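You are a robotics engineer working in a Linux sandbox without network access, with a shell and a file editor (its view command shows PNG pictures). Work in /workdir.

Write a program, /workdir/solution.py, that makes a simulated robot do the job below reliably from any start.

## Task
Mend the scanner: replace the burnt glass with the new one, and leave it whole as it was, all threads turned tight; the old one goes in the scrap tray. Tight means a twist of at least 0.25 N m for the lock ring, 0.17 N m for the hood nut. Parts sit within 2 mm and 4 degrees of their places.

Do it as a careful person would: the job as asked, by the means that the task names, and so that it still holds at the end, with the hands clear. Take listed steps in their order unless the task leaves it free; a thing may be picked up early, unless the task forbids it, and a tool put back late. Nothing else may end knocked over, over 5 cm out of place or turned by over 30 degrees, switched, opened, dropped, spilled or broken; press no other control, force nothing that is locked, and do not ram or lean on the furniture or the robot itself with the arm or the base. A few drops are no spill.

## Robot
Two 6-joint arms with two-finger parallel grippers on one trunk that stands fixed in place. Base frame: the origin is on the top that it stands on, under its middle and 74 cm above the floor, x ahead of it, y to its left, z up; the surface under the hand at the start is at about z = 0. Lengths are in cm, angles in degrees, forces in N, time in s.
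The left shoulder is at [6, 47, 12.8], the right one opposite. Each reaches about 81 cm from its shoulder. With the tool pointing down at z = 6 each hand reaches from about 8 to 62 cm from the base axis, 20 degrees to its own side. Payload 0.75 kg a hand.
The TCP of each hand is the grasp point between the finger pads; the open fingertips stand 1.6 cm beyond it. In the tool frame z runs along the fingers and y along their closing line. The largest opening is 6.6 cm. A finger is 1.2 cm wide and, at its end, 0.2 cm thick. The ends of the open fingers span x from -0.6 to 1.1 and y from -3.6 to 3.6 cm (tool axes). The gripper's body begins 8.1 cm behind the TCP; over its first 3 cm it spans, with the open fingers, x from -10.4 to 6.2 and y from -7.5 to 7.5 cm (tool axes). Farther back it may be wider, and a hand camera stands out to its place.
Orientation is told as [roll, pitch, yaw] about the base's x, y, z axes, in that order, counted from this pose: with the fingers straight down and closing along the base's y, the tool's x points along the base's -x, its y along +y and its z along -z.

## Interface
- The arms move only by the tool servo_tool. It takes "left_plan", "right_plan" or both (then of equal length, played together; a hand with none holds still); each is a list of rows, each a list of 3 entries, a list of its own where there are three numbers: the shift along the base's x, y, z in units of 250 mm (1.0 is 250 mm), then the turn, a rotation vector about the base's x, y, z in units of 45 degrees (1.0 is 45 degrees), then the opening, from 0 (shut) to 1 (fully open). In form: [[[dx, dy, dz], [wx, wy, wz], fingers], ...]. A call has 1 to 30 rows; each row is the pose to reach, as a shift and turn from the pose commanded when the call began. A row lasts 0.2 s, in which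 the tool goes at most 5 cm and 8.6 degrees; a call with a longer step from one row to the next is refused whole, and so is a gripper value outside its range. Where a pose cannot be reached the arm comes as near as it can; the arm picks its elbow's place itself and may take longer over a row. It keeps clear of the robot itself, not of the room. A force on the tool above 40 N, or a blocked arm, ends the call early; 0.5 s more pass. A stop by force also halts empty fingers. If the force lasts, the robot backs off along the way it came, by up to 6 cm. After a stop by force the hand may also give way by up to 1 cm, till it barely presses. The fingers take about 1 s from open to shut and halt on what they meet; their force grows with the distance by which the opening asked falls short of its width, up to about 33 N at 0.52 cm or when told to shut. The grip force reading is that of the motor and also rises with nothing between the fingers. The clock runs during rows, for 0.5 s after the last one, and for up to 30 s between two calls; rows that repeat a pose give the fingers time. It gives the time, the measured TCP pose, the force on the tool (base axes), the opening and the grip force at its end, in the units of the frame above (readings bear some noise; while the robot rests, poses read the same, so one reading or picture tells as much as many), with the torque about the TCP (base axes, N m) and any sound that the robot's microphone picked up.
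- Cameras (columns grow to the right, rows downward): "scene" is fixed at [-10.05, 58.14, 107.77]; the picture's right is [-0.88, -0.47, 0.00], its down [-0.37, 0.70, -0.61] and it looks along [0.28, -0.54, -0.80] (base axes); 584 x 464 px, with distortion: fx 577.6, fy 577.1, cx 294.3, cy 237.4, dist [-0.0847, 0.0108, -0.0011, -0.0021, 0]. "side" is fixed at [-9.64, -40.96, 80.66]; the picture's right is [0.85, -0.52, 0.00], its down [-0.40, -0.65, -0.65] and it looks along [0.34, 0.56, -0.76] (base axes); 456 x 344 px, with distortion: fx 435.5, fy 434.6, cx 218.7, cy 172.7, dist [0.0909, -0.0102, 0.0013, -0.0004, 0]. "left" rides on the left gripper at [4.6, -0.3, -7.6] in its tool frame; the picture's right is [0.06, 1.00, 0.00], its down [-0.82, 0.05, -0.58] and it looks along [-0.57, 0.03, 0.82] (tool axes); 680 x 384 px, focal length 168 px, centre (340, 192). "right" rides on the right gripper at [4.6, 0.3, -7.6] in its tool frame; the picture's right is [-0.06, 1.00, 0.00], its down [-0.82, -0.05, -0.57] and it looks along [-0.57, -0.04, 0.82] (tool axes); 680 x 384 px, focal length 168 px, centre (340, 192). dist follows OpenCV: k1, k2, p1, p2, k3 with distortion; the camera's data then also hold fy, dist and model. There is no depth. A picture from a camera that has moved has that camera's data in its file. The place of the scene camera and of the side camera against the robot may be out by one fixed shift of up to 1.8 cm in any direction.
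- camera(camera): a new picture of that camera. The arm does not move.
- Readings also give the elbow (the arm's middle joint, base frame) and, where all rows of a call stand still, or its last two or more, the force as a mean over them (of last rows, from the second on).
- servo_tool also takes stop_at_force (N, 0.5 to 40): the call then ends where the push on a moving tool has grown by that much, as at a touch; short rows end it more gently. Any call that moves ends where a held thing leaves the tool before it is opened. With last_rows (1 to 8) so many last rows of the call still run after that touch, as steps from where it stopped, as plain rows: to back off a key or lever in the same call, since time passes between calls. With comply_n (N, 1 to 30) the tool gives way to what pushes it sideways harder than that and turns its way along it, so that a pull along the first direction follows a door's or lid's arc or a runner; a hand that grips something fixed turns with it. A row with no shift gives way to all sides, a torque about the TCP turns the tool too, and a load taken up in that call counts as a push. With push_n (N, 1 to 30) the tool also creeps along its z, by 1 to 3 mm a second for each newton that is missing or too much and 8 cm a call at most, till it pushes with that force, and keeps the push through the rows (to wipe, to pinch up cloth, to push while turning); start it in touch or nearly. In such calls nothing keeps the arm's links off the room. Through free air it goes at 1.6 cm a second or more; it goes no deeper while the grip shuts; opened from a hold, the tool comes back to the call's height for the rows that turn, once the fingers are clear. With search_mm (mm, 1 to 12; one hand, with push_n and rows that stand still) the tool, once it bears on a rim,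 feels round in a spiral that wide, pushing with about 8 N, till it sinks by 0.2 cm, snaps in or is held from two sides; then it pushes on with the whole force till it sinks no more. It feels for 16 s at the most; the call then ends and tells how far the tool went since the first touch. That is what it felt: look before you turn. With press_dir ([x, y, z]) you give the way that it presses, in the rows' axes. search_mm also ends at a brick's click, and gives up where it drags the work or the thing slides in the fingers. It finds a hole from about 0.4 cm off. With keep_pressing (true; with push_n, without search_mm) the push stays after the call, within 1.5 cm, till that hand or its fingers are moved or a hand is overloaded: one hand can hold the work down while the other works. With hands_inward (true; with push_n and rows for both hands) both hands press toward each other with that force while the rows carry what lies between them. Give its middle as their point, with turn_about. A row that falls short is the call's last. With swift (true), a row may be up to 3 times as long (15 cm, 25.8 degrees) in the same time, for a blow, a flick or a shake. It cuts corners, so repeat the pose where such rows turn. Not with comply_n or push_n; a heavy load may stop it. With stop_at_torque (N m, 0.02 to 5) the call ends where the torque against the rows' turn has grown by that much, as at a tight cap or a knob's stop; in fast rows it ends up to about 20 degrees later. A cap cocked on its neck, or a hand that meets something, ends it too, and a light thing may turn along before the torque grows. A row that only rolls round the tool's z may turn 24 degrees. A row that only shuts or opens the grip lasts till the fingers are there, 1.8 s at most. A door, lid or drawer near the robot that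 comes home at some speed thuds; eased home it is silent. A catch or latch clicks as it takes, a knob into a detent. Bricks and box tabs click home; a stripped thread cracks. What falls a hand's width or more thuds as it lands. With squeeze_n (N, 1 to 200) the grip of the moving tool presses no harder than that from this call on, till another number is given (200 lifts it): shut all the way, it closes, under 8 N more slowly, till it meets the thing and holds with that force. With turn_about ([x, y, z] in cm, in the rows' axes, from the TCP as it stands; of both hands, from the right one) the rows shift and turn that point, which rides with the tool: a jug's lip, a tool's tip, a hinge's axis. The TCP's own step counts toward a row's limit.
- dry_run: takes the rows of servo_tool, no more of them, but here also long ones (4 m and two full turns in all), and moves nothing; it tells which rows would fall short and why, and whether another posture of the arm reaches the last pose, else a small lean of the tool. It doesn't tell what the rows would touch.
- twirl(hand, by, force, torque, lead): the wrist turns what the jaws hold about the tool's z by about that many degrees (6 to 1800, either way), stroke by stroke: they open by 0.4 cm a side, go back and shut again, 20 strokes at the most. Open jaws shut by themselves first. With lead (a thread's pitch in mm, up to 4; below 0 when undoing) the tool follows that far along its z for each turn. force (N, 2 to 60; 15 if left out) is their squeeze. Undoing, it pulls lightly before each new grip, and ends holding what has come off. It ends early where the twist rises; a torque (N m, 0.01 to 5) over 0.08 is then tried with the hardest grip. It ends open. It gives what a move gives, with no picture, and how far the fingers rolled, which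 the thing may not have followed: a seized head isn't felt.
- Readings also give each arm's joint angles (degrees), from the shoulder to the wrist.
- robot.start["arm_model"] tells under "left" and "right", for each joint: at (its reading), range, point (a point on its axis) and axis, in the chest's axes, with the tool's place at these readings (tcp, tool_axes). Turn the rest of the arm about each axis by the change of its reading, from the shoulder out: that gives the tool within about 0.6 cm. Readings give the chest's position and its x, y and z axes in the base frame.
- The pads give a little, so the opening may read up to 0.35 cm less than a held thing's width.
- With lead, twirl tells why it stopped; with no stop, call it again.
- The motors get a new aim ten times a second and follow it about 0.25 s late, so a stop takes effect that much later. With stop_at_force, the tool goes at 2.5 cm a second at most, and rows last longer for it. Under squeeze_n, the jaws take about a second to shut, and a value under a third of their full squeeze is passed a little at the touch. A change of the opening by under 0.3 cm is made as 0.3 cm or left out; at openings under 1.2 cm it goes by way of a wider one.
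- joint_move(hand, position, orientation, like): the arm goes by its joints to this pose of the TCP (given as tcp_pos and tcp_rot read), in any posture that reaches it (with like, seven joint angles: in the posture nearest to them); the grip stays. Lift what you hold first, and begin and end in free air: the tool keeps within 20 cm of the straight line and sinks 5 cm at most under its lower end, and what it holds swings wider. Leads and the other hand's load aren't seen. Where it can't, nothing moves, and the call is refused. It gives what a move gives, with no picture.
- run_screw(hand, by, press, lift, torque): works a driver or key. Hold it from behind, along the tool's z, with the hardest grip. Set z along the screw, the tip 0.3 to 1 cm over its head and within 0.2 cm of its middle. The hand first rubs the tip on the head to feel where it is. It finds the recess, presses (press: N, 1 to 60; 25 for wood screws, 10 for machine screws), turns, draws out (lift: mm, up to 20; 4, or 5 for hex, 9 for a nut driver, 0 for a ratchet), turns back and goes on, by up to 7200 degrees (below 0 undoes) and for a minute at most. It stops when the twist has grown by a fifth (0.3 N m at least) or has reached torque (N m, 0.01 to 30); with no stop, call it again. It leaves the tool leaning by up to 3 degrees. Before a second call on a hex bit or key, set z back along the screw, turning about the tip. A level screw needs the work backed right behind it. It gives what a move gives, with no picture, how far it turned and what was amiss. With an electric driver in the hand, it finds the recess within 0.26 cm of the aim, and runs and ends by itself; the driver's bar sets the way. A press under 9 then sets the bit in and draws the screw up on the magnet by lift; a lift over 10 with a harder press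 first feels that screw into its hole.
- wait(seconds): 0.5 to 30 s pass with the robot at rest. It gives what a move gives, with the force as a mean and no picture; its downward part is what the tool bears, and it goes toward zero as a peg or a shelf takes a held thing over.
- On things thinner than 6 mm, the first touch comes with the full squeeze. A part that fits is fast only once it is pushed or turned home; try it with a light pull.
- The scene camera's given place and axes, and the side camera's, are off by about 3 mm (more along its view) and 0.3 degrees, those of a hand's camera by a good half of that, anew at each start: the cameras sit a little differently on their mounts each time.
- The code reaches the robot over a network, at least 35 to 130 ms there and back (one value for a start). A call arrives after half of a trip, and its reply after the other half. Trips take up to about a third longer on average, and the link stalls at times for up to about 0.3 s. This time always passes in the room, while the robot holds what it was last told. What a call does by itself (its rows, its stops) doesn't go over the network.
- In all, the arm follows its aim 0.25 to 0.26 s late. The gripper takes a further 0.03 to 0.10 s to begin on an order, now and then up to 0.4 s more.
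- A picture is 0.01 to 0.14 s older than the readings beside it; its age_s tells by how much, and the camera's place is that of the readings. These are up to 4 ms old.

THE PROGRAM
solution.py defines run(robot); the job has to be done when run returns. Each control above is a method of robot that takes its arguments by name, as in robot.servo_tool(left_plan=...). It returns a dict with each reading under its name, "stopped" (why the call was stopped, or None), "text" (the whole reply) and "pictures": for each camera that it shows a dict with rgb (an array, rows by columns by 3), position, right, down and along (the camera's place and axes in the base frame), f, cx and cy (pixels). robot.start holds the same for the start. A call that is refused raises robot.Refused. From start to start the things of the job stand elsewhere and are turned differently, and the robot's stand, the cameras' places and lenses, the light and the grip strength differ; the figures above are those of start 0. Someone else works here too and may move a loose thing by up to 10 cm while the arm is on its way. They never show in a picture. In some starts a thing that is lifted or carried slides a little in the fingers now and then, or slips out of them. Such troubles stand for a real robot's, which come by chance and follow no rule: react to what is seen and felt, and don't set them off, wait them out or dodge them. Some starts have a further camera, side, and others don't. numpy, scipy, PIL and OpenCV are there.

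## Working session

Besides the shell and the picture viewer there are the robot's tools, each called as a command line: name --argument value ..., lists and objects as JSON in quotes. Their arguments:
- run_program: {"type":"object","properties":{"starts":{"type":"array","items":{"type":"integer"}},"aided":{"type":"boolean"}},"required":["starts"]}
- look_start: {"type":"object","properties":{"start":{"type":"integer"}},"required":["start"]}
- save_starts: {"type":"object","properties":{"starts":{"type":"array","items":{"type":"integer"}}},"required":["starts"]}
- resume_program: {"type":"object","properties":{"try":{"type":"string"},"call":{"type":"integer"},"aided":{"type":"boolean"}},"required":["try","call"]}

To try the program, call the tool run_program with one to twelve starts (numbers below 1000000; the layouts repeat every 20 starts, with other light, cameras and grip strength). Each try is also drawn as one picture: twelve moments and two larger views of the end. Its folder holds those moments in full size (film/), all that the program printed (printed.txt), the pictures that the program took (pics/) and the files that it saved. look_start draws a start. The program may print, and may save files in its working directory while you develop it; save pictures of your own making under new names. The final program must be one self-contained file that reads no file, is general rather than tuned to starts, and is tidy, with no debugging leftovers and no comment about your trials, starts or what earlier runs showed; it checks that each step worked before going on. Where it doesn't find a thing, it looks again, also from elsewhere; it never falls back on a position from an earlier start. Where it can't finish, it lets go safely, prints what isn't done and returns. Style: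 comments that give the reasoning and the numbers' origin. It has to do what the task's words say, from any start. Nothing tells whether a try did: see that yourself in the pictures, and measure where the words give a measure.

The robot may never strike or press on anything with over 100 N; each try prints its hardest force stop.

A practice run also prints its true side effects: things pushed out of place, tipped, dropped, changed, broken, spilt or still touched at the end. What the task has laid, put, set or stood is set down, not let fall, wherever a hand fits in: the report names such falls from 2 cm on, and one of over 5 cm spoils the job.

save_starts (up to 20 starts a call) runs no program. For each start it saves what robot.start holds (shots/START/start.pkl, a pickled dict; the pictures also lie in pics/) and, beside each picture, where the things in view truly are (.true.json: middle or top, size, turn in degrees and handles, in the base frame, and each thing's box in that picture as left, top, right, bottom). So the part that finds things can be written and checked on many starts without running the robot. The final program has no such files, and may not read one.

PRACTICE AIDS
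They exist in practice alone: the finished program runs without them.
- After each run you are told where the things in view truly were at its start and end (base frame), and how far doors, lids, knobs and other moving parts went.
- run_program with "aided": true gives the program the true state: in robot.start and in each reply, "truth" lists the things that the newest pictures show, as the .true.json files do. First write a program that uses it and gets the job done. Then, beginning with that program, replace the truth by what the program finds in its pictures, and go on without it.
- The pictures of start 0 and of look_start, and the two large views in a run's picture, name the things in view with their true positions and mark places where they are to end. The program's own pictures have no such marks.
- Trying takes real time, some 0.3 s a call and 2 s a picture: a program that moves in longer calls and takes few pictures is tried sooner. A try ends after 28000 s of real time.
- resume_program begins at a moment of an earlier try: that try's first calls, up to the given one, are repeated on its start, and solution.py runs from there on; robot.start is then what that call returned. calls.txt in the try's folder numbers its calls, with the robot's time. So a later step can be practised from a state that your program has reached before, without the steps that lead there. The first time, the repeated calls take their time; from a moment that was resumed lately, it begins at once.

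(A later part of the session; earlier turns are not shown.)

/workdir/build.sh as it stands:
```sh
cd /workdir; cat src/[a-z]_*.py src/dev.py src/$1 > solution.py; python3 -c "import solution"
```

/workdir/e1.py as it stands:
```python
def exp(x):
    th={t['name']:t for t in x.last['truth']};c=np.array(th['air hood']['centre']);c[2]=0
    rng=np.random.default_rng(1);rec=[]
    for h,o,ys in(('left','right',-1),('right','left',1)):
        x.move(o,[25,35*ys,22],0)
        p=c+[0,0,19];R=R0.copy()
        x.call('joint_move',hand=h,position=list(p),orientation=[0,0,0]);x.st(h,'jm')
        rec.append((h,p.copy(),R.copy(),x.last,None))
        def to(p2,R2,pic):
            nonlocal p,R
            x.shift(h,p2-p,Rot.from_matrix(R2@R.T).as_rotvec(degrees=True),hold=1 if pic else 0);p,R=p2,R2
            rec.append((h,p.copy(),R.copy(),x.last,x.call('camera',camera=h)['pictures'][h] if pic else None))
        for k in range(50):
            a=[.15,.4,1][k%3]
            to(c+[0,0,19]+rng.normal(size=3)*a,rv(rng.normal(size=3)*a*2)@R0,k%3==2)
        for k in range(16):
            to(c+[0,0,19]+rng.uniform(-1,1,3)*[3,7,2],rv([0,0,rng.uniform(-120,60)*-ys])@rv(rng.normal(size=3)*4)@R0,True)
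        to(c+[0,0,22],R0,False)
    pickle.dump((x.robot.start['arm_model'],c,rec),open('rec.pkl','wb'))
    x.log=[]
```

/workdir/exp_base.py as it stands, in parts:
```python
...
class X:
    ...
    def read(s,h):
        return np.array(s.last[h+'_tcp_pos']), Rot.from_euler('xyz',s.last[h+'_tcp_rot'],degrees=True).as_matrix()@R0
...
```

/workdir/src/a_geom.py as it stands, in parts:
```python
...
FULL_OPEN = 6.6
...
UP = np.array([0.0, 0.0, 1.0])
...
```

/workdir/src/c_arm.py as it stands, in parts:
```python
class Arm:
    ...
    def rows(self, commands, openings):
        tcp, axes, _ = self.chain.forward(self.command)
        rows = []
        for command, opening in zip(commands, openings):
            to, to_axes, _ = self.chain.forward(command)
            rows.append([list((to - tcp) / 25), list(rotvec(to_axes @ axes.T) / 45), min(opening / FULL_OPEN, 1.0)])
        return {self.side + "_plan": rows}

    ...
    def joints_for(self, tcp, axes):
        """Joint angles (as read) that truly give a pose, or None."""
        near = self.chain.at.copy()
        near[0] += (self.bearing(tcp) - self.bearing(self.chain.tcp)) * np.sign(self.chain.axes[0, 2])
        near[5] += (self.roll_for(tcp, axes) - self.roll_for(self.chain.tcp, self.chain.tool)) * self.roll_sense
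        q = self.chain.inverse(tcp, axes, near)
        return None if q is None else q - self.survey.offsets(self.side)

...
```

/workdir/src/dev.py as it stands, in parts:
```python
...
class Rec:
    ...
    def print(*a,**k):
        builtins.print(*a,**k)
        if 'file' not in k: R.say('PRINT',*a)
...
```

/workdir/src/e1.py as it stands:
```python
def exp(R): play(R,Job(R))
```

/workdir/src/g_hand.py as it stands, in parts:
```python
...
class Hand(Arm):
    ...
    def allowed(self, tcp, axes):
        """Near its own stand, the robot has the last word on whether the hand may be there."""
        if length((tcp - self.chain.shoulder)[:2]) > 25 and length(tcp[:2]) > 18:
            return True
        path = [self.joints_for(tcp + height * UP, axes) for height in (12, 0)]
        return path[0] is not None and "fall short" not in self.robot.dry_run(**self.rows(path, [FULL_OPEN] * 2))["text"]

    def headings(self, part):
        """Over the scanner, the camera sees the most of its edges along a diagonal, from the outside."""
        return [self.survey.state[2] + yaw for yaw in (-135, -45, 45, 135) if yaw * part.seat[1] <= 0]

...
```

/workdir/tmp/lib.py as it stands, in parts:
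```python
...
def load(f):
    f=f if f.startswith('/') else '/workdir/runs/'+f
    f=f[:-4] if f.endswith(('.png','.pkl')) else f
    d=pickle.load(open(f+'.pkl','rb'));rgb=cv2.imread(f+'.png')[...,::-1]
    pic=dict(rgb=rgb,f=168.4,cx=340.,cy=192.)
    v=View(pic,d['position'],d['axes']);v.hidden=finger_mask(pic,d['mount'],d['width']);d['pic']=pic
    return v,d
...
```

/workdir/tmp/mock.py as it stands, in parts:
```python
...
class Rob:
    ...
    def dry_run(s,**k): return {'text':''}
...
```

```bash
cd /workdir; python3 - <<'E'
import re
s=open('src/g_hand.py').read()
old=s[s.index('        path = [self.joints_for(tcp + height * UP, axes) for height in (12, 0)]'):s.index('    def headings')]
new='''        above, there = (self.joints_for(tcp + height * UP, axes) for height in (12, 0))
        if above is None:
            return False
        path = [(self.q + above) / 2, above, there]       # no row may turn by more than half a turn
        return "fall short" not in self.robot.dry_run(**self.rows(path, [FULL_OPEN] * 3))["text"]

'''
s=s.replace(old,new);open('src/g_hand.py','w').write(s)
E
./build.sh e1.py; grep -h "fall short" runs/*/log.txt | cut -c1-400 | head; cat runs/016_start0/printed.txt | head -20; nproc
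```

```text
3 far {'stopped': None, 'text': 'left hand would fall short: row 2 (row 2: the arm would meet the other arm; short by 30.6 cm and 0.0 degrees; no clear posture reaches the last pose from here)', 'left hand would fall short': 'row 2 (row 2: the arm would meet the other arm; short by 30.6 cm and 0.0 degrees; no clear posture reaches the last pose from here)', 'truth': [{'name': 'new glass', 'centre'
4 roll(14.5, 0, 9.9) {'stopped': None, 'text': 'left hand would fall short: row 1 (row 1: the arm would meet the other arm; short by 0.8 cm and 1.0 degrees; another posture of the arm reaches the last pose)', 'left hand would fall short': 'row 1 (row 1: the arm would meet the other arm; short by 0.8 cm and 1.0 degrees; another posture of the arm reaches the last pose)', 'truth': [{'name': 'new gla
6 roll(14.5, -2, 9.9) {'stopped': None, 'text': 'left hand would fall short: row 1, 2 (row 1: the arm would meet the other arm; short by 2.7 cm and 2.0 degrees; another posture of the arm reaches the last pose)', 'left hand would fall short': 'row 1, 2 (row 1: the arm would meet the other arm; short by 2.7 cm and 2.0 degrees; another posture of the arm reaches the last pose)', 'truth': [{'name': '
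9 roll(0.9, 19.3, 2.3) {'stopped': None, 'text': 'left hand would fall short: row 19, 20 (row 19: joint 6 at its end (1 is at the shoulder); short by 0.2 cm and 44.0 degrees; another posture of the arm reaches the last pose)', 'left hand would fall short': 'row 19, 20 (row 19: joint 6 at its end (1 is at the shoulder); short by 0.2 cm and 44.0 degrees; another posture of the arm reaches the last p
10 roll(4, 12.8, 2.3) {'stopped': None, 'text': 'left hand would fall short: row 20 (row 20: joint 6 at its end (1 is at the shoulder); short by 0.1 cm and 24.0 degrees; another posture of the arm reaches the last pose)', 'left hand would fall short': 'row 20 (row 20: joint 6 at its end (1 is at the shoulder); short by 0.1 cm and 24.0 degrees; another posture of the arm reaches the last pose)', 't
11 roll(13, 32.7, 2.3) {'stopped': None, 'text': "left hand would fall short: row 4, 5, 6, 7, 8, 9, 10, 11, 12, 15, 16, 17, 18, 19, 20 (row 4: the arm would meet the robot's body; short by 0.0 cm and 16.0 degrees; another posture of the arm reaches the last pose)", 'left hand would fall short': "row 4, 5, 6, 7, 8, 9, 10, 11, 12, 15, 16, 17, 18, 19, 20 (row 4: the arm would meet the robot's body; s
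13 roll(11, 13.7, 2.3) {'stopped': None, 'text': 'left hand would fall short: row 20 (row 20: joint 6 at its end (1 is at the shoulder); short by 0.2 cm and 24.0 degrees; another posture of the arm reaches the last pose)', 'left hand would fall short': 'row 20 (row 20: joint 6 at its end (1 is at the shoulder); short by 0.2 cm and 24.0 degrees; another posture of the arm reaches the last pose)', '
126   !! dry_run right hand would fall short: row 1, 2 (row 1: joint 6 at its end (1 is at the shoulder); short by 11.3 cm and 72.0 degrees; another posture of the arm reaches the last pose)
127   !! dry_run right hand would fall short: row 1, 2 (row 1: joint 6 at its end (1 is at the shoulder); short by 12.2 cm and 71.0 degrees; another posture of the arm reaches the last pose)
128   !! dry_run right hand would fall short: row 1, 2 (row 1: joint 6 at its end (1 is at the shoulder); short by 13.0 cm and 72.0 degrees; another posture of the arm reaches the last pose)
the new glass does not go onto its seat; trying again
2
```

View /workdir/runs/016_start0/film.png

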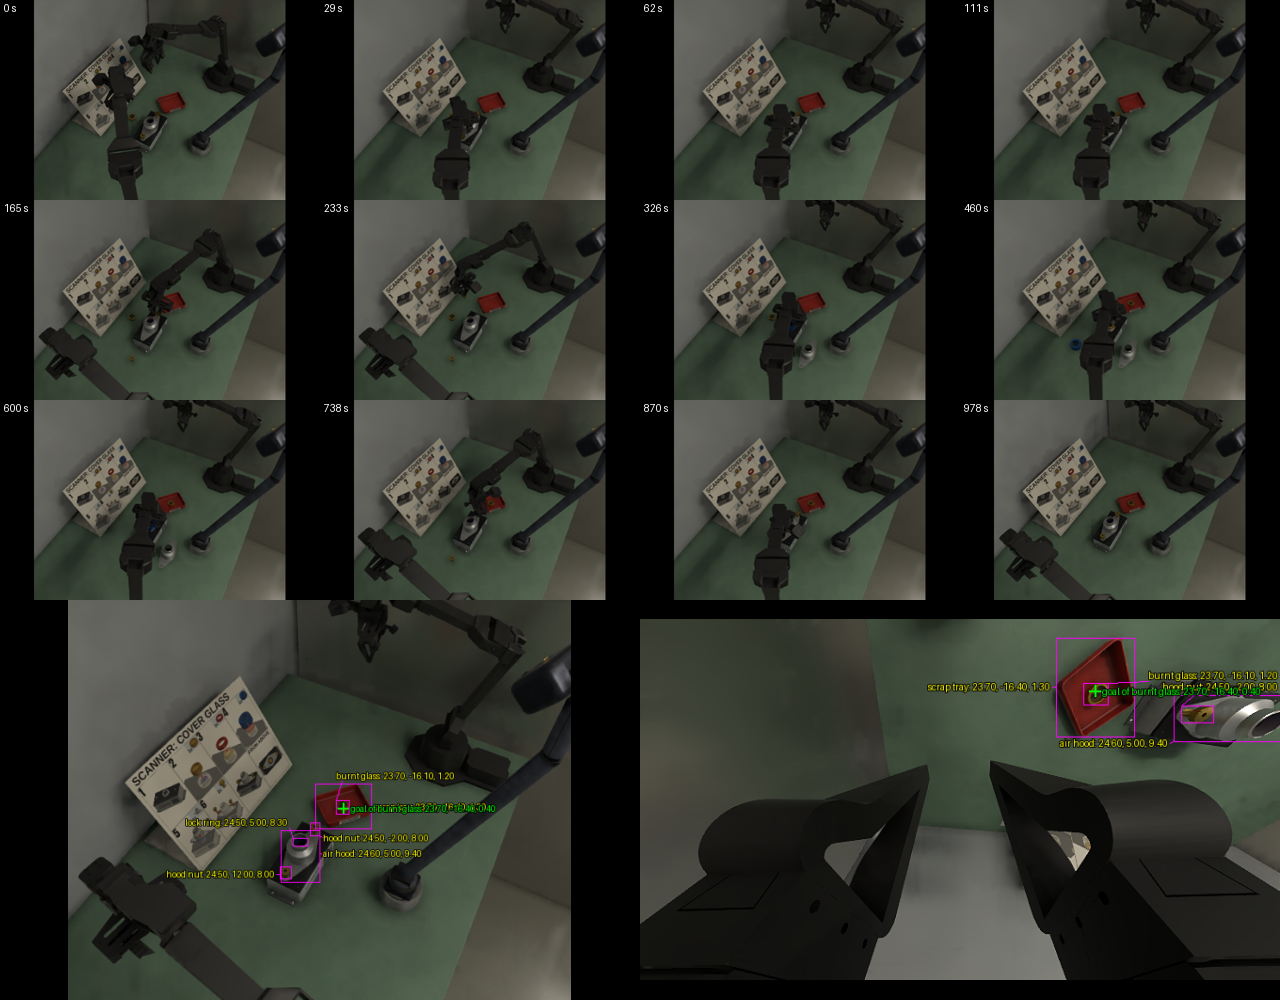

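run_program --starts '[1,2,3,4]' --aided true

```text
start 1: the program ran to its end; ended at 1018 s after 581 calls; force stops 0; side effects: none; picture: runs/017_start1/film.png
truly, at the start (base frame, cm): new glass middle [18.7, 15.1, 0.8], turned -151.0 degrees; seal ring middle [19.5, -5.0, 8.8], turned -90.0 degrees; air hood middle [19.5, -5.0, 9.4], turned -90.0 degrees; lock ring middle [19.5, -5.0, 8.3], turned -90.0 degrees; hood nut middle [19.5, 2.0, 8.0], turned -90.0 degrees; hood nut middle [19.5, -12.0, 8.0], turned -90.0 degrees; burnt glass middle [19.5, -5.0, 8.0], turned -90.0 degrees; scrap tray top [37.2, -36.4, 0.4], turned -76.0 degrees; leaflet middle [43.5, 3.4, 13.3], turned -103.0 degrees; scrap tray middle [37.2, -36.4, 1.3], turned -76.0 degrees
truly, at the end (base frame, cm): new glass middle [19.6, -5.0, 8.0], turned -122.0 degrees; seal ring middle [19.6, -5.0, 8.8], turned 60.0 degrees; air hood middle [19.5, -5.1, 9.4], turned -90.0 degrees; lock ring middle [19.5, -5.0, 8.3], turned -29.0 degrees; hood nut middle [19.5, 2.0, 8.0], turned -54.0 degrees; hood nut middle [19.5, -12.0, 8.0], turned -166.0 degrees; burnt glass middle [37.6, -36.3, 1.2], turned -120.0 degrees; scrap tray top [37.3, -36.4, 0.4], turned -76.0 degrees; scrap tray middle [37.3, -36.4, 1.3], turned -76.0 degrees
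the lock ring is not where it was; trying again
the hood nut sits askew in the fingers; trying again

start 2: the program ran to its end; ended at 628 s after 392 calls; force stops 0; side effects: none; picture: runs/017_start2/film.png
truly, at the start (base frame, cm): new glass middle [17.2, 23.1, 0.8], turned 24.0 degrees; seal ring middle [14.5, 5.0, 8.8], turned -90.0 degrees; air hood middle [14.5, 5.0, 9.4], turned -90.0 degrees; lock ring middle [14.5, 5.0, 8.3], turned -90.0 degrees; hood nut middle [14.5, 12.0, 8.0], turned -90.0 degrees; hood nut middle [14.5, -2.0, 8.0], turned -90.0 degrees; burnt glass middle [14.5, 5.0, 8.0], turned -90.0 degrees; scrap tray top [13.8, -20.8, 0.4], turned -100.0 degrees; leaflet middle [37.5, 8.1, 13.3], turned -108.0 degrees; scrap tray middle [13.8, -20.8, 1.3], turned -100.0 degrees
truly, at the end (base frame, cm): new glass middle [14.6, 5.0, 8.0], turned 8.0 degrees; seal ring middle [14.5, 5.0, 8.8], turned -107.0 degrees; air hood middle [0.2, 15.7, 3.2], turned 135.0 degrees; lock ring middle [14.5, 5.0, 8.3], turned 40.0 degrees; hood nut middle [7.2, 20.2, 1.4], turned 15.0 degrees; hood nut middle [4.7, -15.9, 1.4], turned -106.0 degrees; burnt glass middle [13.9, -20.6, 1.2], turned -58.0 degrees; scrap tray top [13.8, -20.7, 0.4], turned -100.0 degrees; leaflet middle [37.5, 8.1, 13.3], turned -108.0 degrees; scrap tray middle [13.8, -20.7, 1.3], turned -100.0 degrees
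neither hand can get at the hood; trying again
neither hand can get at the hood; trying again
neither hand can get at the hood; trying again
neither hand can get at the hood; trying again
neither hand can get at the hood
STOPPED gave up

start 3: the program ran to its end; ended at 478 s after 242 calls; force stops 0; side effects: none; picture: runs/017_start3/film.png
truly, at the start (base frame, cm): new glass middle [18.3, 28.1, 0.8], turned 143.0 degrees; seal ring middle [24.5, 10.0, 8.8], turned -90.0 degrees; air hood middle [24.5, 10.0, 9.4], turned -90.0 degrees; lock ring middle [24.5, 10.0, 8.3], turned -90.0 degrees; hood nut middle [24.5, 17.0, 8.0], turned -90.0 degrees; hood nut middle [24.5, 3.0, 8.0], turned -90.0 degrees; burnt glass middle [24.5, 10.0, 8.0], turned -90.0 degrees; scrap tray top [24.0, -22.3, 0.4], turned -67.0 degrees; leaflet middle [50.9, 16.4, 13.3], turned -96.0 degrees; scrap tray middle [24.0, -22.3, 1.3], turned -67.0 degrees
truly, at the end (base frame, cm): new glass middle [18.3, 28.1, 0.8], turned 143.0 degrees; seal ring middle [24.6, 10.1, 8.8], turned -88.0 degrees; air hood middle [5.7, 21.2, 3.2], turned -119.0 degrees; lock ring middle [24.5, 10.0, 8.6], turned 100.0 degrees; hood nut middle [25.1, 26.0, 1.4], turned -33.0 degrees; hood nut middle [11.7, 15.3, 1.4], turned 79.0 degrees; burnt glass middle [24.5, 10.0, 8.1], turned -90.0 degrees; scrap tray top [24.0, -22.3, 0.4], turned -67.0 degrees; scrap tray middle [24.0, -22.3, 1.3], turned -67.0 degrees; leaflet middle [50.9, 16.4, 13.3], turned -96.0 degrees
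stopped in row 6 (left hand): the held thing left the tool; the commanded pose is now the measured one; trying again
stopped in row 9 (right hand): the arm was blocked (upper arm on something outside); the commanded pose is now the measured one; trying again
stopped in row 9 (right hand): the arm was blocked (upper arm on something outside); the commanded pose is now the measured one; trying again
stopped in row 9 (right hand): the arm was blocked (upper arm on something outside); the commanded pose is now the measured one; trying again
stopped in row 9 (right hand): the arm was blocked (upper arm on something outside); the commanded pose is now the measured one
STOPPED gave up

start 4: the program ran to its end; ended at 947 s after 534 calls; force stops 0; side effects: none; picture: runs/017_start4/film.png
truly, at the start (base frame, cm): new glass middle [31.6, 24.2, 0.8], turned -156.0 degrees; seal ring middle [24.5, 0.0, 8.8], turned -90.0 degrees; air hood middle [24.5, 0.0, 9.4], turned -90.0 degrees; lock ring middle [24.5, 0.0, 8.3], turned -90.0 degrees; hood nut middle [24.5, 7.0, 8.0], turned -90.0 degrees; hood nut middle [24.5, -7.0, 8.0], turned -90.0 degrees; burnt glass middle [24.5, 0.0, 8.0], turned -90.0 degrees; scrap tray top [44.7, -24.7, 0.4], turned -120.0 degrees; scrap tray middle [44.7, -24.7, 1.3], turned -120.0 degrees; leaflet middle [49.4, 9.5, 13.3], turned -100.0 degrees
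truly, at the end (base frame, cm): new glass middle [24.6, 0.0, 8.0], turned -157.0 degrees; air hood middle [24.6, 0.0, 9.4], turned -90.0 degrees; lock ring middle [24.5, 0.0, 8.3], turned -28.0 degrees; hood nut middle [24.5, 7.0, 8.0], turned -38.0 degrees; hood nut middle [24.5, -7.0, 8.0], turned -11.0 degrees; burnt glass middle [44.8, -24.7, 1.2], turned -104.0 degrees; scrap tray top [44.7, -24.7, 0.4], turned -120.0 degrees; scrap tray middle [44.7, -24.7, 1.3], turned -120.0 degrees; leaflet middle [49.4, 9.5, 13.3], turned -100.0 degrees
```

```bash
cd /workdir; for s in 1 2 3 4; do tail -1 runs/017_start$s/log.txt; done; grep -n -A70 "===== 4" runs/017_start3/log.txt | cut -c1-220
```

```text
581  DONE t=1017.8 real=847
392  STOPPED gave up
242  STOPPED gave up
534  DONE t=946.6 real=781
113:144  ===== 4 take off the lock ring t=274.6 real=228
114-144  pick l lock ring t=274.6 real=228
115-145   travel l [24.76  9.79 12.39] [  0.2   0.3 -45.6] F [-0.8 -0.5  1.8] T -0.02 w 6.6
116-146   see 4 l [24.78  9.78 12.39] [  0.3   0.4 -45.6] F [-0.8 -0.5  1.8] T -0.02 w 6.6 [24.75 10.01 -0.57] [ 0.64  0.04  0.14 -0.67 -1.8   1.47]
117-154   grip 0.0 l [24.77  9.97  9.81] [  0.1  -0.3 139.6] F [ 0.1  0.8 -0.7] T 0.02 w 5.28
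118-155   turn 320 False roll 160.28 tw -0.07 l [24.74  9.92  9.85] [ 0.2  0.  98.7] F [ 1.3 -1.2  0.2] T -0.07 w 5.28
119-156   pull False l [24.74  9.92  9.85] [ 0.3  0.  98.8] F [  1.9  -2.5 -13.1] T 0.11 w 5.28
120-157   grip 6.6 l [24.69  9.89  9.86] [ 0.4  0.  98.9] F [-1.1 -0.8  0.1] T 0.04 w 6.56
121-162   grip 0.0 l [24.71  9.99  9.92] [ -0.   -0.4 138.7] F [-1.  -0.5 -0.7] T 0.02 w 5.32
122-163   turn 320 False roll 159.09 tw -0.12 l [24.73  9.99 10.  ] [ 0.3 -0.2 97.6] F [0.  1.4 0. ] T -0.12 w 5.32
123-164   pull False l [24.73  9.99 10.  ] [ 0.3 -0.2 97.5] F [  0.5  -1.8 -11.6] T 0.05 w 5.32
124-165   grip 6.6 l [24.73 10.   10.  ] [ 0.3 -0.3 97.5] F [-0.5 -0.3 -0.2] T 0.02 w 6.6
125-167   grip 0.0 l [24.72  9.97 10.03] [  0.2  -0.4 138.9] F [ 0.2 -0.1 -0.2] T 0.02 w 5.32
126-168   turn 320 False roll 159.76 tw -0.08 l [24.74 10.   10.1 ] [ 0.3 -0.2 98.3] F [-0.9 -0.4  0.2] T -0.08 w 5.32
127-169   pull False l [24.74 10.   10.1 ] [ 0.5 -0.2 98.7] F [  0.2  -2.9 -13.9] T 0.1 w 5.32
128-170   grip 6.6 l [24.73 10.04 10.11] [ 0.4 -0.4 98.7] F [ 0.1  1.8 -1. ] T 0.0 w 6.6
129-172   grip 0.0 l [24.77  9.95 10.13] [  0.2  -0.3 139.2] F [ 0.2 -1.2 -0.3] T 0.03 w 5.28
130-173   turn 320 False roll 160.07 tw -0.03 l [24.71  9.94 10.16] [ 0.4  0.  98.6] F [-0.3  0.7  0.6] T -0.03 w 5.28
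131-174   pull True l [24.67  9.99 10.42] [ 0.5 -0.2 98.4] F [ 0.2  0.1 -1.7] T 0.05 w 5.28
132-176   see 2 tip [ 0.03 -0.04  2.76] hold [0.96 0.54] mid [24.62 10.03 11.39] rel [-0.14  0.   11.39] TRUE [24.4 10.1 11.4] tilt 1 yaw 106.0
133-176  park l t=334.8 real=279
134-177    !! servo_tool ['stopped in row 6 (left hand): the held thing left the tool; the commanded pose is now the measured one']
135-177  PRINT stopped in row 6 (left hand): the held thing left the tool; the commanded pose is now the measured one; trying again
136-177  recover l t=337.5 real=282
137-178   grip 1.5 l [26.17 12.97 16.16] [ 0.7 -0.1 88.9] F [ 0.9 -1.3 -0.5] T -0.03 w 1.52
138-178  recover r t=338.9 real=282
139-180  travel l [23.18 18.05 18.19] [  0.5  -0.8 -59.3] F [ 1.5 -3.4  0.7] T 0.05 w 1.52
140-181  see 2 l [23.17 18.07 18.18] [  0.5  -0.8 -59.3] F [ 1.5 -3.4  0.7] T 0.05 w 1.52 [24.75 10.03 -0.57] [ 0.67  0.04  0.19 -0.76 -1.71  1.51]
141-181  spot lock ring 0.0 [26.25 13.    0.  ] 0 TRUE [24.5 10.   8.6] tilt 0 yaw 100.0
142-182  travel l [29.73 42.75 30.82] [ -0.    0.2 -10.2] F [-2.5 -0.7 -3. ] T 0.05 w 1.52
143-183  spot lock ring 0.0 [26.25 13.    0.  ] 0 TRUE [24.5 10.   8.6] tilt 0 yaw 100.0
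144-184  spot lock ring 0.0 [26.25 13.    0.  ] 0 TRUE [24.5 10.   8.6] tilt 0 yaw 100.0
145-185  travel l [21.46 28.69 30.98] [  0.1   0.1 -49.9] F [-0.5  1.7 -2.3] T 0.0 w 1.52
146-186  see 0 l [21.46 28.69 30.98] [  0.1   0.1 -49.9] F [-0.5  1.7 -2.3] T 0.0 w 1.52 [24.75 10.03 -0.57] [ 0.67  0.04  0.19 -0.76 -1.71  1.51]
147-186  spot lock ring 0.0 [26.25 13.    0.  ] 0 TRUE [24.5 10.   8.6] tilt 0 yaw 100.0
148-187  travel l [29.58 42.78 30.98] [ -0.1  -0.2 -10.1] F [-2.2 -0.2 -1.5] T -0.01 w 1.52
149-188  travel r [ 21.39 -28.57  30.97] [ 0.1  0.1 49.8] F [-0.9 -1.6 -1.7] T -0.02 w 6.6
150-189  see 0 r [ 21.39 -28.57  30.97] [ 0.1  0.1 49.8] F [-0.9 -1.6 -1.7] T -0.02 w 6.6 [24.75 10.03 -0.57] [0. 0. 0. 0. 0. 0.]
151-189  spot lock ring 0.0 [26.25 13.    0.  ] 0 TRUE [24.5 10.   8.6] tilt 0 yaw 100.0
152-190  travel r [ 29.58 -42.7   30.96] [-0.1 -0.1 10.4] F [-2.3  0.3 -2.6] T 0.05 w 6.6
153-191  travel l [ 6.02 22.97 31.04] [  0.1  -0.1 -89.7] F [ 0.   1.8 -1.4] T 0.04 w 1.52
154-192  see 0 l [ 6.02 22.97 31.04] [  0.1  -0.1 -89.7] F [ 0.   1.8 -1.4] T 0.04 w 1.52 [24.75 10.03 -0.57] [ 0.67  0.04  0.19 -0.76 -1.71  1.51]
155-192  spot lock ring 0.0 [26.25 13.    0.  ] 0 TRUE [24.5 10.   8.6] tilt 0 yaw 100.0
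156-193  travel l [29.71 42.8  31.04] [ -0.1   0.1 -10.2] F [-2.1  0.  -2.5] T -0.02 w 1.52
157-194   !! servo_tool ['the right upper arm leant on something, up to 40 N', 'hardest press of base, trunk or arm so far: 32 N', 'stops so far: 1', 'stopped in row 9 (right hand): the arm was blocked (upper arm on some
158-194  PRINT stopped in row 9 (right hand): the arm was blocked (upper arm on something outside); the commanded pose is now the measured one; trying again
159-194  recover l t=375.6 real=307
160-194  recover r t=375.6 real=307
161-195   !! servo_tool ['the right upper arm leant on something, up to 11 N', 'hardest press of base, trunk or arm so far: 32 N', 'stops so far: 1']
162-195  travel r [ 29.66 -42.64  30.74] [ 0.3  0.6 10.5] F [-2.5  0.3 -2.4] T 0.06 w 6.6
163-196   !! servo_tool ['hardest press of base, trunk or arm so far: 32 N', 'stops so far: 1']
164-196  travel l [23.04 18.27 17.71] [  0.2   0.7 -59.7] F [-1.   3.  -1.4] T 0.04 w 1.52
165-197  see 2 l [23.07 18.26 17.73] [  0.2   0.7 -59.6] F [-1.   3.  -1.4] T 0.04 w 1.52 [24.75 10.04 -0.56] [ 0.65  0.05  0.15 -0.79 -1.73  1.54]
166-197  spot lock ring 0.0 [26.25 13.    0.  ] 0 TRUE [24.5 10.   8.6] tilt 0 yaw 100.0
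167-198   !! servo_tool ['hardest press of base, trunk or arm so far: 32 N', 'stops so far: 1']
168-198  travel l [29.51 42.71 31.06] [ -0.1  -0.1 -10.4] F [-1.8  0.5 -2.6] T 0.04 w 1.52
169-199  spot lock ring 0.0 [26.25 13.    0.  ] 0 TRUE [24.5 10.   8.6] tilt 0 yaw 100.0
170-200  spot lock ring 0.0 [26.25 13.    0.  ] 0 TRUE [24.5 10.   8.6] tilt 0 yaw 100.0
171-201   !! servo_tool ['hardest press of base, trunk or arm so far: 32 N', 'stops so far: 1']
172-201  travel l [21.5  28.56 31.08] [ -0.   -0.1 -49.8] F [-0.9  2.  -2.4] T 0.02 w 1.52
173-202  see 0 l [21.5  28.56 31.08] [ -0.   -0.1 -49.8] F [-0.9  2.  -2.4] T 0.02 w 1.52 [24.75 10.04 -0.56] [ 0.65  0.05  0.15 -0.79 -1.73  1.54]
174-202  spot lock ring 0.0 [26.25 13.    0.  ] 0 TRUE [24.5 10.   8.6] tilt 0 yaw 100.0
175-203   !! servo_tool ['hardest press of base, trunk or arm so far: 32 N', 'stops so far: 1']
176-203  travel l [29.58 42.88 30.92] [ 0.3 -0.3 -9.9] F [-1.7  0.  -1.6] T 0.04 w 1.52
177-204   !! servo_tool ['hardest press of base, trunk or arm so far: 32 N', 'stops so far: 1']
178-204  travel r [ 21.62 -28.61  30.98] [-0.1 -0.1 49.3] F [-0.9 -1.7 -2.6] T -0.07 w 6.6
179-205  see 0 r [ 21.62 -28.61  30.98] [-0.1 -0.1 49.3] F [-0.9 -1.7 -2.6] T -0.07 w 6.6 [24.75 10.04 -0.56] [0. 0. 0. 0. 0. 0.]
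180-205  spot lock ring 0.0 [26.25 13.    0.  ] 0 TRUE [24.5 10.   8.6] tilt 0 yaw 100.0
181-206   !! servo_tool ['hardest press of base, trunk or arm so far: 32 N', 'stops so far: 1']
182-206  travel r [ 29.39 -42.63  30.97] [ 0.2  0.2 10.5] F [-1.9 -0.3 -2.9] T 0.06 w 6.6
183-207   !! servo_tool ['hardest press of base, trunk or arm so far: 32 N', 'stops so far: 1']
```

View /workdir/runs/017_start3/film.png

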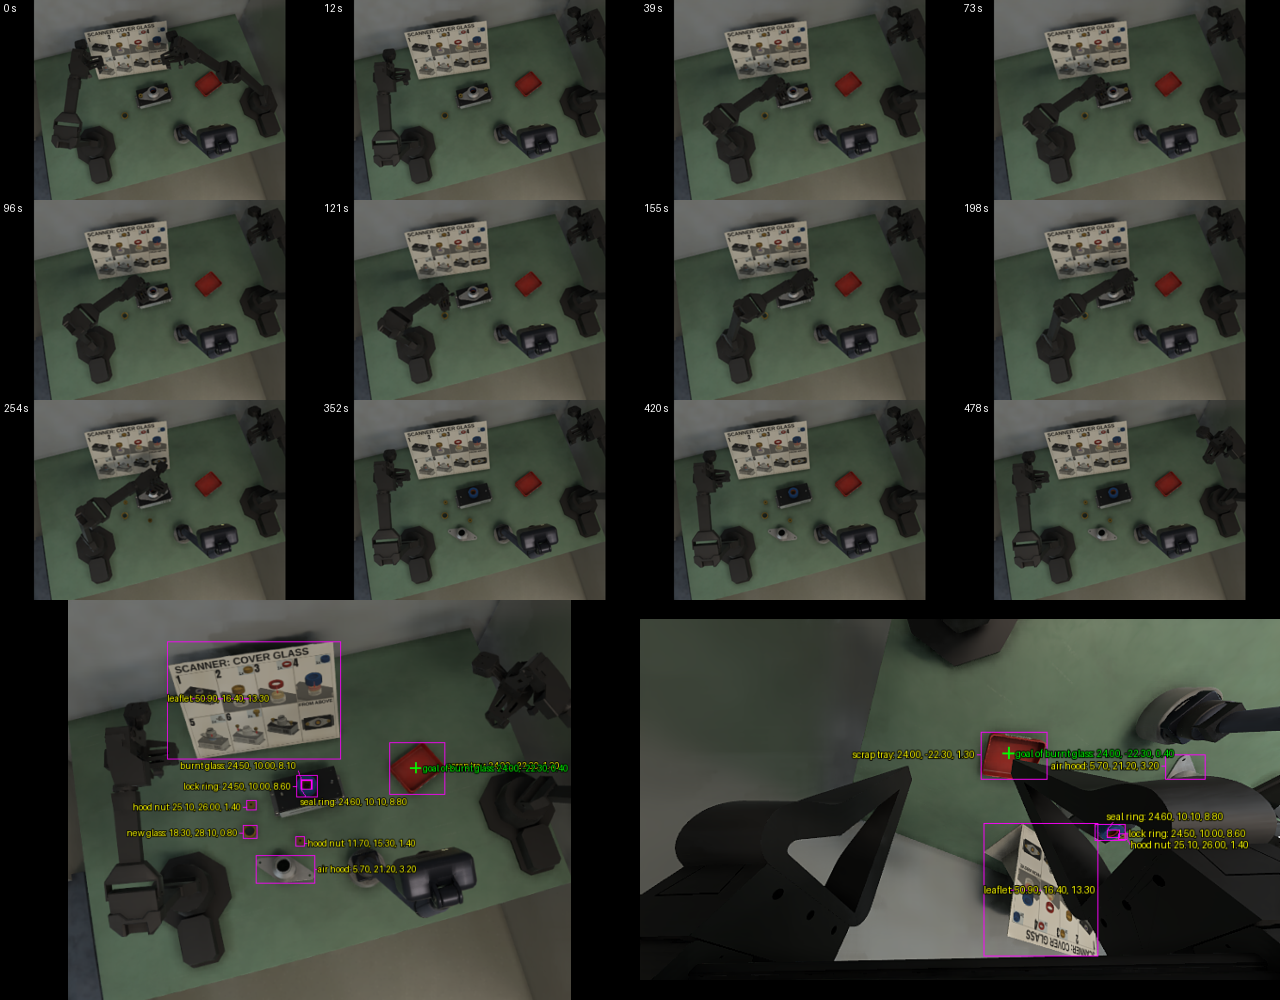

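```bash
cd /workdir; grep -n -B8 -A22 "PRINT" runs/017_start1/log.txt | cut -c1-200 | grep -v "^[0-9]*- \[" 
```

```text
223-312  behold [19.58 -5.05  8.28] 0.6 149.0 rel [0.02 0.1  8.28] TRUE [19.6 -5.   8.8] tilt 0 yaw 60.0
224-312  ===== 9 put on the lock ring t=515.6 real=432
225-312  pick r lock ring t=515.6 real=432
226-313   travel r [ 30.   -23.52   8.54] [-0.3 -0.3 90.1] F [-0.2  0.4  0.6] T -0.01 w 6.6
227-314   see 0 r [ 30.   -23.52   8.54] [-0.3 -0.3 90.1] F [-0.2  0.4  0.6] T -0.01 w 6.6 [19.57 -5.15 -0.45] [-0.75  0.14 -0.39  0.27  1.59  0.01]
228-314   behold [ 29.99 -23.48   0.06] 0.1 -142.1 rel [ 10.56 -18.25   0.06] TRUE [ 30.  -23.4   1.3] tilt 0 yaw -33.0
229-316   see 0 r [ 29.94 -23.58   4.88] [ 0. -0. 90.] F [1.4 0.5 1.7] T 0.0 w 6.6 [19.57 -5.15 -0.45] [-0.75  0.14 -0.39  0.27  1.59  0.01]
230-316       weak fit 0.0
231:316  PRINT the lock ring is not where it was; trying again
232-316  recover l t=521.8 real=437
233-316  recover r t=521.8 real=437
234-318  travel r [ 26.51 -26.9   18.11] [-0.2 -0.2 44.9] F [ 0.6 -0.3 -1.1] T 0.05 w 6.6
235-319  see 0 r [ 26.51 -26.9   18.11] [-0.2 -0.2 44.9] F [ 0.6 -0.3 -1.1] T 0.05 w 6.6 [19.57 -5.15 -0.45] [-0.75  0.14 -0.39  0.27  1.59  0.01]
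236-319  spot lock ring 1.0 [ 26.   -27.25   0.  ] 0 TRUE [ 25.7 -27.3   1.3] tilt 0 yaw -26.0
237-319  pick r lock ring t=526.8 real=440
238-320   travel r [ 25.92 -27.32   8.17] [-0.1  0.3 14.5] F [0.9 0.4 1.7] T 0.0 w 6.6
239-321   see 0 r [ 25.92 -27.32   8.17] [-0.1  0.3 14.5] F [0.9 0.4 1.7] T 0.0 w 6.6 [19.57 -5.15 -0.45] [-0.75  0.14 -0.39  0.27  1.59  0.01]
240-321   behold [ 25.48 -27.45   0.11] 0.1 -180.0 rel [  6.09 -22.25   0.11] TRUE [ 25.7 -27.3   1.3] tilt 0 yaw -26.0
241-324   see 0 r [ 25.41 -27.48   4.99] [ 0.4 -0.1 15.1] F [0.1 0.4 0.9] T -0.02 w 6.6 [19.57 -5.15 -0.45] [-0.75  0.14 -0.39  0.27  1.59  0.01]
242-324   behold [ 25.49 -27.43   0.11] 0.2 -180.0 rel [  6.09 -22.23   0.11] TRUE [ 25.7 -27.3   1.3] tilt 0 yaw -26.0
243-326   grip 0.0 r [ 25.54 -27.38   2.93] [ 0.3 -0.1 15.1] F [0.7 0.  0.4] T -0.03 w 5.32
244-328   see 0 tip [ 0.06 -0.02  2.84] hold [0.39 0.39] mid [ 25.39 -27.36   3.91] rel [  6.   -22.16   3.91] TRUE [ 25.6 -27.2   3.8] tilt 0 yaw -26.0
245-328  insert r t=537.2 real=449
246-329   travel r [19.45 -4.78 12.68] [-0.2  0.2 44.6] F [-0.1  0.4  0.5] T -0.06 w 5.32
247-330   see 4 tip [ 0.08 -0.    2.8 ] hold [0.22 0.22] mid [19.38 -4.85 11.12] rel [-0.18  0.31 11.12] TRUE [19.4 -4.7 11.1] tilt 1 yaw 3.0
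248-331   lower False [19.44 -5.06  9.6 ] rel [-0.12  0.1   9.6 ] [1.7 3.6 0. ]
249-332   see 4 tip [ 0.11 -0.01  2.78] hold [-0.17  0.2 ] mid [19.42 -5.08 10.87] rel [-0.14  0.08 10.87] TRUE [19.5 -4.9 10.8] tilt 1 yaw 4.0
250-339   lower False [19.6  -5.23  8.29] rel [ 0.05 -0.06  8.29] [-0.4 -1.  -0.2]
251-340   see 4 tip [ 0.1  -0.    2.79] hold [0.08 0.21] mid [19.59 -5.22  9.52] rel [ 0.04 -0.05  9.52] TRUE [19.6 -5.1  9.5] tilt 0 yaw 3.0
252-343   lower True [19.63 -5.31  7.85] rel [ 0.08 -0.14  7.85] [ 0.3 -2.   7. ]
253-344   see 4 tip [ 0.1  -0.01  2.78] hold [0.12 0.19] mid [19.64 -5.32  9.12] rel [ 0.1  -0.15  9.12] TRUE [19.7 -5.2  9.1] tilt 0 yaw 3.0
--
303-424   see 0 r [ 19.33 -22.08   5.08] [ 0.1 -0.1 59.8] F [0.8 0.  0.3] T 0.04 w 3.81 [19.52 -5.2  -0.42] [-0.76  0.13 -0.37  0.35  1.68 -0.02]
304-424   behold [ 19.48 -21.96  -0.02] 0.0 40.8 rel [  0.09 -16.76  -0.02] TRUE [ 19.6 -21.9   1.4] tilt 0 yaw 27.0
305-427   grip 0.0 r [ 19.58 -21.86   3.22] [-0.1 -0.7 59.6] F [0.2 0.6 0.7] T 0.01 w 2.24
306-429       weak fit 0.44
307-429   see 0 tip [0.18 0.   3.23] hold [-0.69 -0.12] mid [ 19.57 -22.01   3.86] rel [  0.17 -16.81   3.86] TRUE [ 19.7 -21.9   3.9] tilt 0 yaw 27.0
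308-429  insert r t=687.1 real=576
309-430   travel r [ 19.88 -11.88  11.6 ] [-0.2 -0.2 43.9] F [ 0.6 -0.9 -0.7] T 0.05 w 2.24
310-431   see 3 tip [0.25 0.   3.08] hold [-0.81 -0.14] mid [ 19.67 -12.1    9.9 ] rel [ 0.26 -6.88  9.9 ] TRUE [ 19.8 -11.9   9.8] tilt 1 yaw 11.0
311:431  PRINT the hood nut sits askew in the fingers; trying again
312-431  recover l t=690.9 real=579
313-431  recover r t=690.9 real=579
314-433   see 3 tip [ 0.3  -0.01  3.03] hold [-1.03 -0.11] mid [ 19.64 -12.14   9.9 ] rel [ 0.23 -6.92  9.9 ] TRUE [ 19.8 -11.9   9.8] tilt 1 yaw 11.0
315-433   park r t=692.0 real=580
316-435    travel r [ 19.4  -22.42   6.27] [  0.3  -1.5 -89.8] F [0.9 0.3 0.8] T 0.04 w 2.24
317-436        weak fit 0.37
318-436    see 0 tip [ 0.31 -0.    3.07] hold [-1.05 -0.12] mid [ 19.4  -22.17   4.59] rel [  0.07 -16.95   4.59] TRUE [ 19.6 -22.1   4.5] tilt 1 yaw -123.0
319-436    set_down r [ 19.5 -22.    0. ] [[-0.    1.   -0.  ]
322-441     lower True [ 19.55 -21.95   0.11] rel [  0.22 -16.72   0.11] [-0.7 -3.1 15.7]
323-442     grip 3.8 r [ 19.61 -22.24   3.18] [  0.1  -1.1 -90.2] F [-0.2  0.  -0.3] T 0.0 w 3.85
324-444     see 0 r [ 19.64 -22.08   5.47] [  0.2  -0.8 -90.3] F [ 0.1  0.3 -1.9] T 0.0 w 3.85 [19.47 -5.22 -0.46] [-0.73  0.05 -0.22  0.32  1.66  0.07]
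325-444     behold [ 19.57 -22.06   0.06] 0.0 -109.1 rel [  0.24 -16.84   0.06] TRUE [ 19.7 -21.9   1.4] tilt 0 yaw -123.0
326-444  pick r hood nut t=709.8 real=593
327-446   travel r [ 19.49 -22.04   8.52] [ 0.4 -0.2 59.7] F [-0.4  0.  -1.7] T -0.05 w 3.85
328-447   see 0 r [ 19.49 -22.04   8.52] [ 0.4 -0.2 59.7] F [-0.4  0.  -1.7] T -0.05 w 3.85 [19.47 -5.22 -0.46] [-0.73  0.05 -0.22  0.32  1.66  0.07]
329-447   behold [ 19.52 -22.13   0.05] 0.0 -109.1 rel [  0.19 -16.91   0.05] TRUE [ 19.7 -21.9   1.4] tilt 0 yaw -123.0
330-449   see 0 r [ 19.55 -22.1    5.13] [ 0.1  0.1 60. ] F [0.7 0.4 0.4] T 0.01 w 3.85 [19.47 -5.22 -0.46] [-0.73  0.05 -0.22  0.32  1.66  0.07]
331-449   behold [ 19.52 -22.1    0.02] 0.0 -109.1 rel [  0.19 -16.88   0.02] TRUE [ 19.7 -21.9   1.4] tilt 0 yaw -123.0
332-454   grip 0.0 r [ 19.46 -22.1    3.25] [ 0.4  0.1 60.1] F [1.3 1.4 0.1] T -0.01 w 2.24
333-456       weak fit 0.44
```

```bash
cd /workdir; grep -n "!!\|PRINT" runs/017_start2/log.txt | cut -c1-260 | head -30; grep -A32 "===== 3" runs/017_start2/log.txt | cut -c1-200; python3 - <<'E'
import pickle
L=pickle.load(open('/workdir/runs/017_start3/log.pkl','rb'))
for i in (192,193,194): print(L[i][0],{k:v for k,v in L[i][2].items() if k.startswith('right') or k=='stopped'})
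E
```

```text
93:126   !! dry_run right hand would fall short: row 2, 3 (row 2: joint 6 at its end (1 is at the shoulder); short by 0.6 cm and 18.0 degrees; another posture of the arm reaches the last pose)
264:371    !! servo_tool ['stopped in row 3 (left hand): the torque grew by the amount asked; the commanded pose is now the measured one']
270:376  !! dry_run left hand would fall short: row 2, 3 (row 2: joint 6 at its end (1 is at the shoulder); short by 3.7 cm and 98.0 degrees; another posture of the arm reaches the last pose)
271:378  !! dry_run left hand would fall short: row 2, 3 (row 2: joint 6 at its end (1 is at the shoulder); short by 3.7 cm and 98.0 degrees; another posture of the arm reaches the last pose)
272:378  PRINT neither hand can get at the hood; trying again
275:380  !! dry_run left hand would fall short: row 2, 3 (row 2: joint 6 at its end (1 is at the shoulder); short by 3.6 cm and 98.0 degrees; another posture of the arm reaches the last pose)
276:382  !! dry_run left hand would fall short: row 2, 3 (row 2: joint 6 at its end (1 is at the shoulder); short by 3.6 cm and 98.0 degrees; another posture of the arm reaches the last pose)
277:382  PRINT neither hand can get at the hood; trying again
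280:384  !! dry_run left hand would fall short: row 2, 3 (row 2: joint 6 at its end (1 is at the shoulder); short by 3.6 cm and 98.0 degrees; another posture of the arm reaches the last pose)
281:386  !! dry_run left hand would fall short: row 2, 3 (row 2: joint 6 at its end (1 is at the shoulder); short by 3.6 cm and 98.0 degrees; another posture of the arm reaches the last pose)
282:386  PRINT neither hand can get at the hood; trying again
285:387  !! dry_run left hand would fall short: row 2, 3 (row 2: joint 6 at its end (1 is at the shoulder); short by 3.6 cm and 98.0 degrees; another posture of the arm reaches the last pose)
286:389  !! dry_run left hand would fall short: row 2, 3 (row 2: joint 6 at its end (1 is at the shoulder); short by 3.6 cm and 98.0 degrees; another posture of the arm reaches the last pose)
287:389  PRINT neither hand can get at the hood; trying again
290:390  !! dry_run left hand would fall short: row 2, 3 (row 2: joint 6 at its end (1 is at the shoulder); short by 3.6 cm and 98.0 degrees; another posture of the arm reaches the last pose)
291:392  !! dry_run left hand would fall short: row 2, 3 (row 2: joint 6 at its end (1 is at the shoulder); short by 3.6 cm and 98.0 degrees; another posture of the arm reaches the last pose)
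292:392  PRINT neither hand can get at the hood
295:392  PRINT STOPPED gave up
138  ===== 3 take off the hood t=261.5 real=219
141  travel r [ 30.62 -43.08  30.88] [-0.2  0.1  9.7] F [-2.1  0.1 -1.8] T 0.05 w 3.84
141  pick l hood t=269.6 real=224
143   travel l [14.45  5.1  15.45] [  0.3   0.5 -44.6] F [-0.9  4.  -0.5] T 0.03 w 6.04
144   see 4 l [14.53  5.14 15.45] [  0.4   0.7 -44.9] F [-0.9  4.  -0.5] T 0.03 w 6.04 [14.44  4.81 -0.23] [ 0.25  0.39 -0.17  0.51 -0.43  3.24]
147   grip 0.0 l [14.44  4.8  13.08] [ -0.3  -0.  -45. ] F [ 0.  -1.4  0.5] T -0.01 w 4.0
149   see 3 tip [0.02 0.03 6.9 ] hold [ 0.45 -0.26] mid [14.35  4.79 13.29] rel [-0.06 -0.05 13.29] TRUE [14.5  5.  13.3] tilt 0 yaw -90.0
149  park l t=282.1 real=233
152   travel l [-0.14 15.53  9.98] [  0.    0.5 179.8] F [-1.  -0.9  0. ] T 0.0 w 4.0
153   see 0 tip [0.02 0.06 6.92] hold [ 0.56 -0.38] mid [-0.06 15.49  6.26] rel [-14.5   10.62   6.26] TRUE [ 0.1 15.7  6.2] tilt 0 yaw 135.0
153   set_down l [ 0.  15.5  0. ] [[ 1.    0.    0.01]
 [-0.   -1.    0.01]
 [ 0.01 -0.01 -1.  ]] t=292.1 real=243
159    lower True [ 0.01 15.43  0.06] rel [-14.43  10.55   0.06] [ 1.3  3.  18.9]
160    grip 6.0 l [-0.03 15.59  6.98] [  -0.1    0.5 -179.7] F [-0.1 -2.1  0. ] T -0.01 w 6.0
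162    see 0 l [ 0.06 15.74  9.31] [  -0.2    0.6 -179.6] F [-0.2  0.8 -1.5] T 0.0 w 6.0 [14.41  4.83 -0.18] [ 0.31  0.35 -0.15  0.55 -0.37  3.32]
162    behold [ 0.01 15.46  0.04] 0.3 -135.0 rel [-14.43  10.59   0.04] TRUE [ 0.2 15.7  3.2] tilt 0 yaw 135.0
162  ===== 4 take off the lock ring t=301.3 real=251
163  pick l lock ring t=301.3 real=251
166   travel l [14.34  4.83 12.56] [ -0.3  -0.1 -45.3] F [-0.2 -0.2  0.8] T -0.06 w 6.6
167   see 4 l [14.41  4.82 12.56] [ -0.4   0.  -45.4] F [-0.2 -0.2  0.8] T -0.06 w 6.6 [14.41  4.84 -0.23] [ 0.19  0.41 -0.23  0.62 -0.33  3.16]
172   grip 0.0 l [14.34  4.77  9.68] [ -0.5  -0.  124.1] F [ 0.5 -4.1  1. ] T 0.04 w 5.24
173   turn 320 False roll 159.36 tw -0.09 l [14.34  4.78  9.73] [-0.  -0.3 83.7] F [ 1.3 -2.2  0.4] T -0.09 w 5.24
174   pull False l [14.35  4.78  9.73] [-0.  -0.3 83.9] F [-0.2 -3.4 -8.8] T 0.04 w 5.24
175   grip 6.6 l [14.38  4.63  9.73] [-0.1  0.  83.9] F [ 0.8 -2.1  0.8] T 0.03 w 6.6
178   grip 0.0 l [14.31  4.82  9.96] [ -0.2   0.1 124.5] F [-0.1  0.1  1.1] T 0.0 w 5.25
179   turn 320 False roll 159.66 tw -0.11 l [14.38  4.82 10.03] [-0.3 -0.  83.9] F [ 0.4 -2.6 -0.2] T -0.11 w 5.25
180   pull False l [14.38  4.82 10.03] [-0.4 -0.  84.3] F [  0.   -6.3 -11.6] T 0.07 w 5.25
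181   grip 6.6 l [14.36  4.74 10.02] [-0.4  0.2 84.3] F [ 0.6 -2.7  0.7] T -0.02 w 6.54
183   grip 0.0 l [14.33  4.75 10.02] [ -0.2   0.4 124.8] F [-0.3 -0.2  0.5] T -0.03 w 5.3
184   turn 320 False roll 159.94 tw -0.1 l [14.34  4.73 10.05] [-0.4  0.3 84.1] F [-0.2 -1.1 -1.9] T -0.1 w 5.29
185   pull False l [14.34  4.73 10.05] [-0.4  0.3 84.1] F [  0.3  -1.1 -14.2] T 0.08 w 5.29
186   grip 6.6 l [14.38  4.57 10.  ] [-0.6  0.8 84. ] F [ 0.7 -2.6  0.3] T -0.01 w 6.58
servo_tool {'stopped': None, 'right_tcp_pos': [29.69, -42.76, 31.09], 'right_tcp_rot': [-0.1, -0.4, 10.2], 'right_wrist_force': [-1.7, 0.1, -0.9], 'right_wrist_torque': [-0.01, 0.03, 0.02], 'right_gripper_width': 6.6, 'right_gripper_force': 0.2, 'right_joint angles': [10.3, -20.6, 0.0, 94.9, -0.1, 105.2, 0.0], 'right_elbow': [1.1, -47.91, 43.01]}
servo_tool {'stopped': 'stopped in row 9 (right hand): the arm was blocked (upper arm on something outside); the commanded pose is now the measured one', 'right_tcp_pos': [22.21, -36.98, 31.42], 'right_tcp_rot': [-0.2, -0.9, 34.6], 'right_wrist_force': [0.6, -1.1, -0.6], 'right_wrist_torque': [-0.05, -0.01, 0.01], 'right_gripper_width': 6.6, 'right_gripper_force': 0.0, 'right_joint angles': [31.9, -29.7, 0.0, 101.0, -0.2, 107.8, -2.8], 'right_elbow': [-2.2, -52.12, 41.79], "right joints allow a turn about the tool's z of": [170.0, -170.0]}
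servo_tool {'stopped': None, 'right_tcp_pos': [29.66, -42.64, 30.74], 'right_tcp_rot': [0.3, 0.6, 10.5], 'right_wrist_force': [-2.5, 0.3, -2.4], 'right_wrist_torque': [0.0, 0.03, 0.06], 'right_gripper_width': 6.6, 'right_gripper_force': 0.1, 'right_joint angles': [10.2, -20.1, 0.0, 95.3, 0.3, 105.4, -0.2], 'right_elbow': [1.3, -47.81, 43.0], "right joints allow a turn about the tool's z of": [170.0, -170.0]}
```

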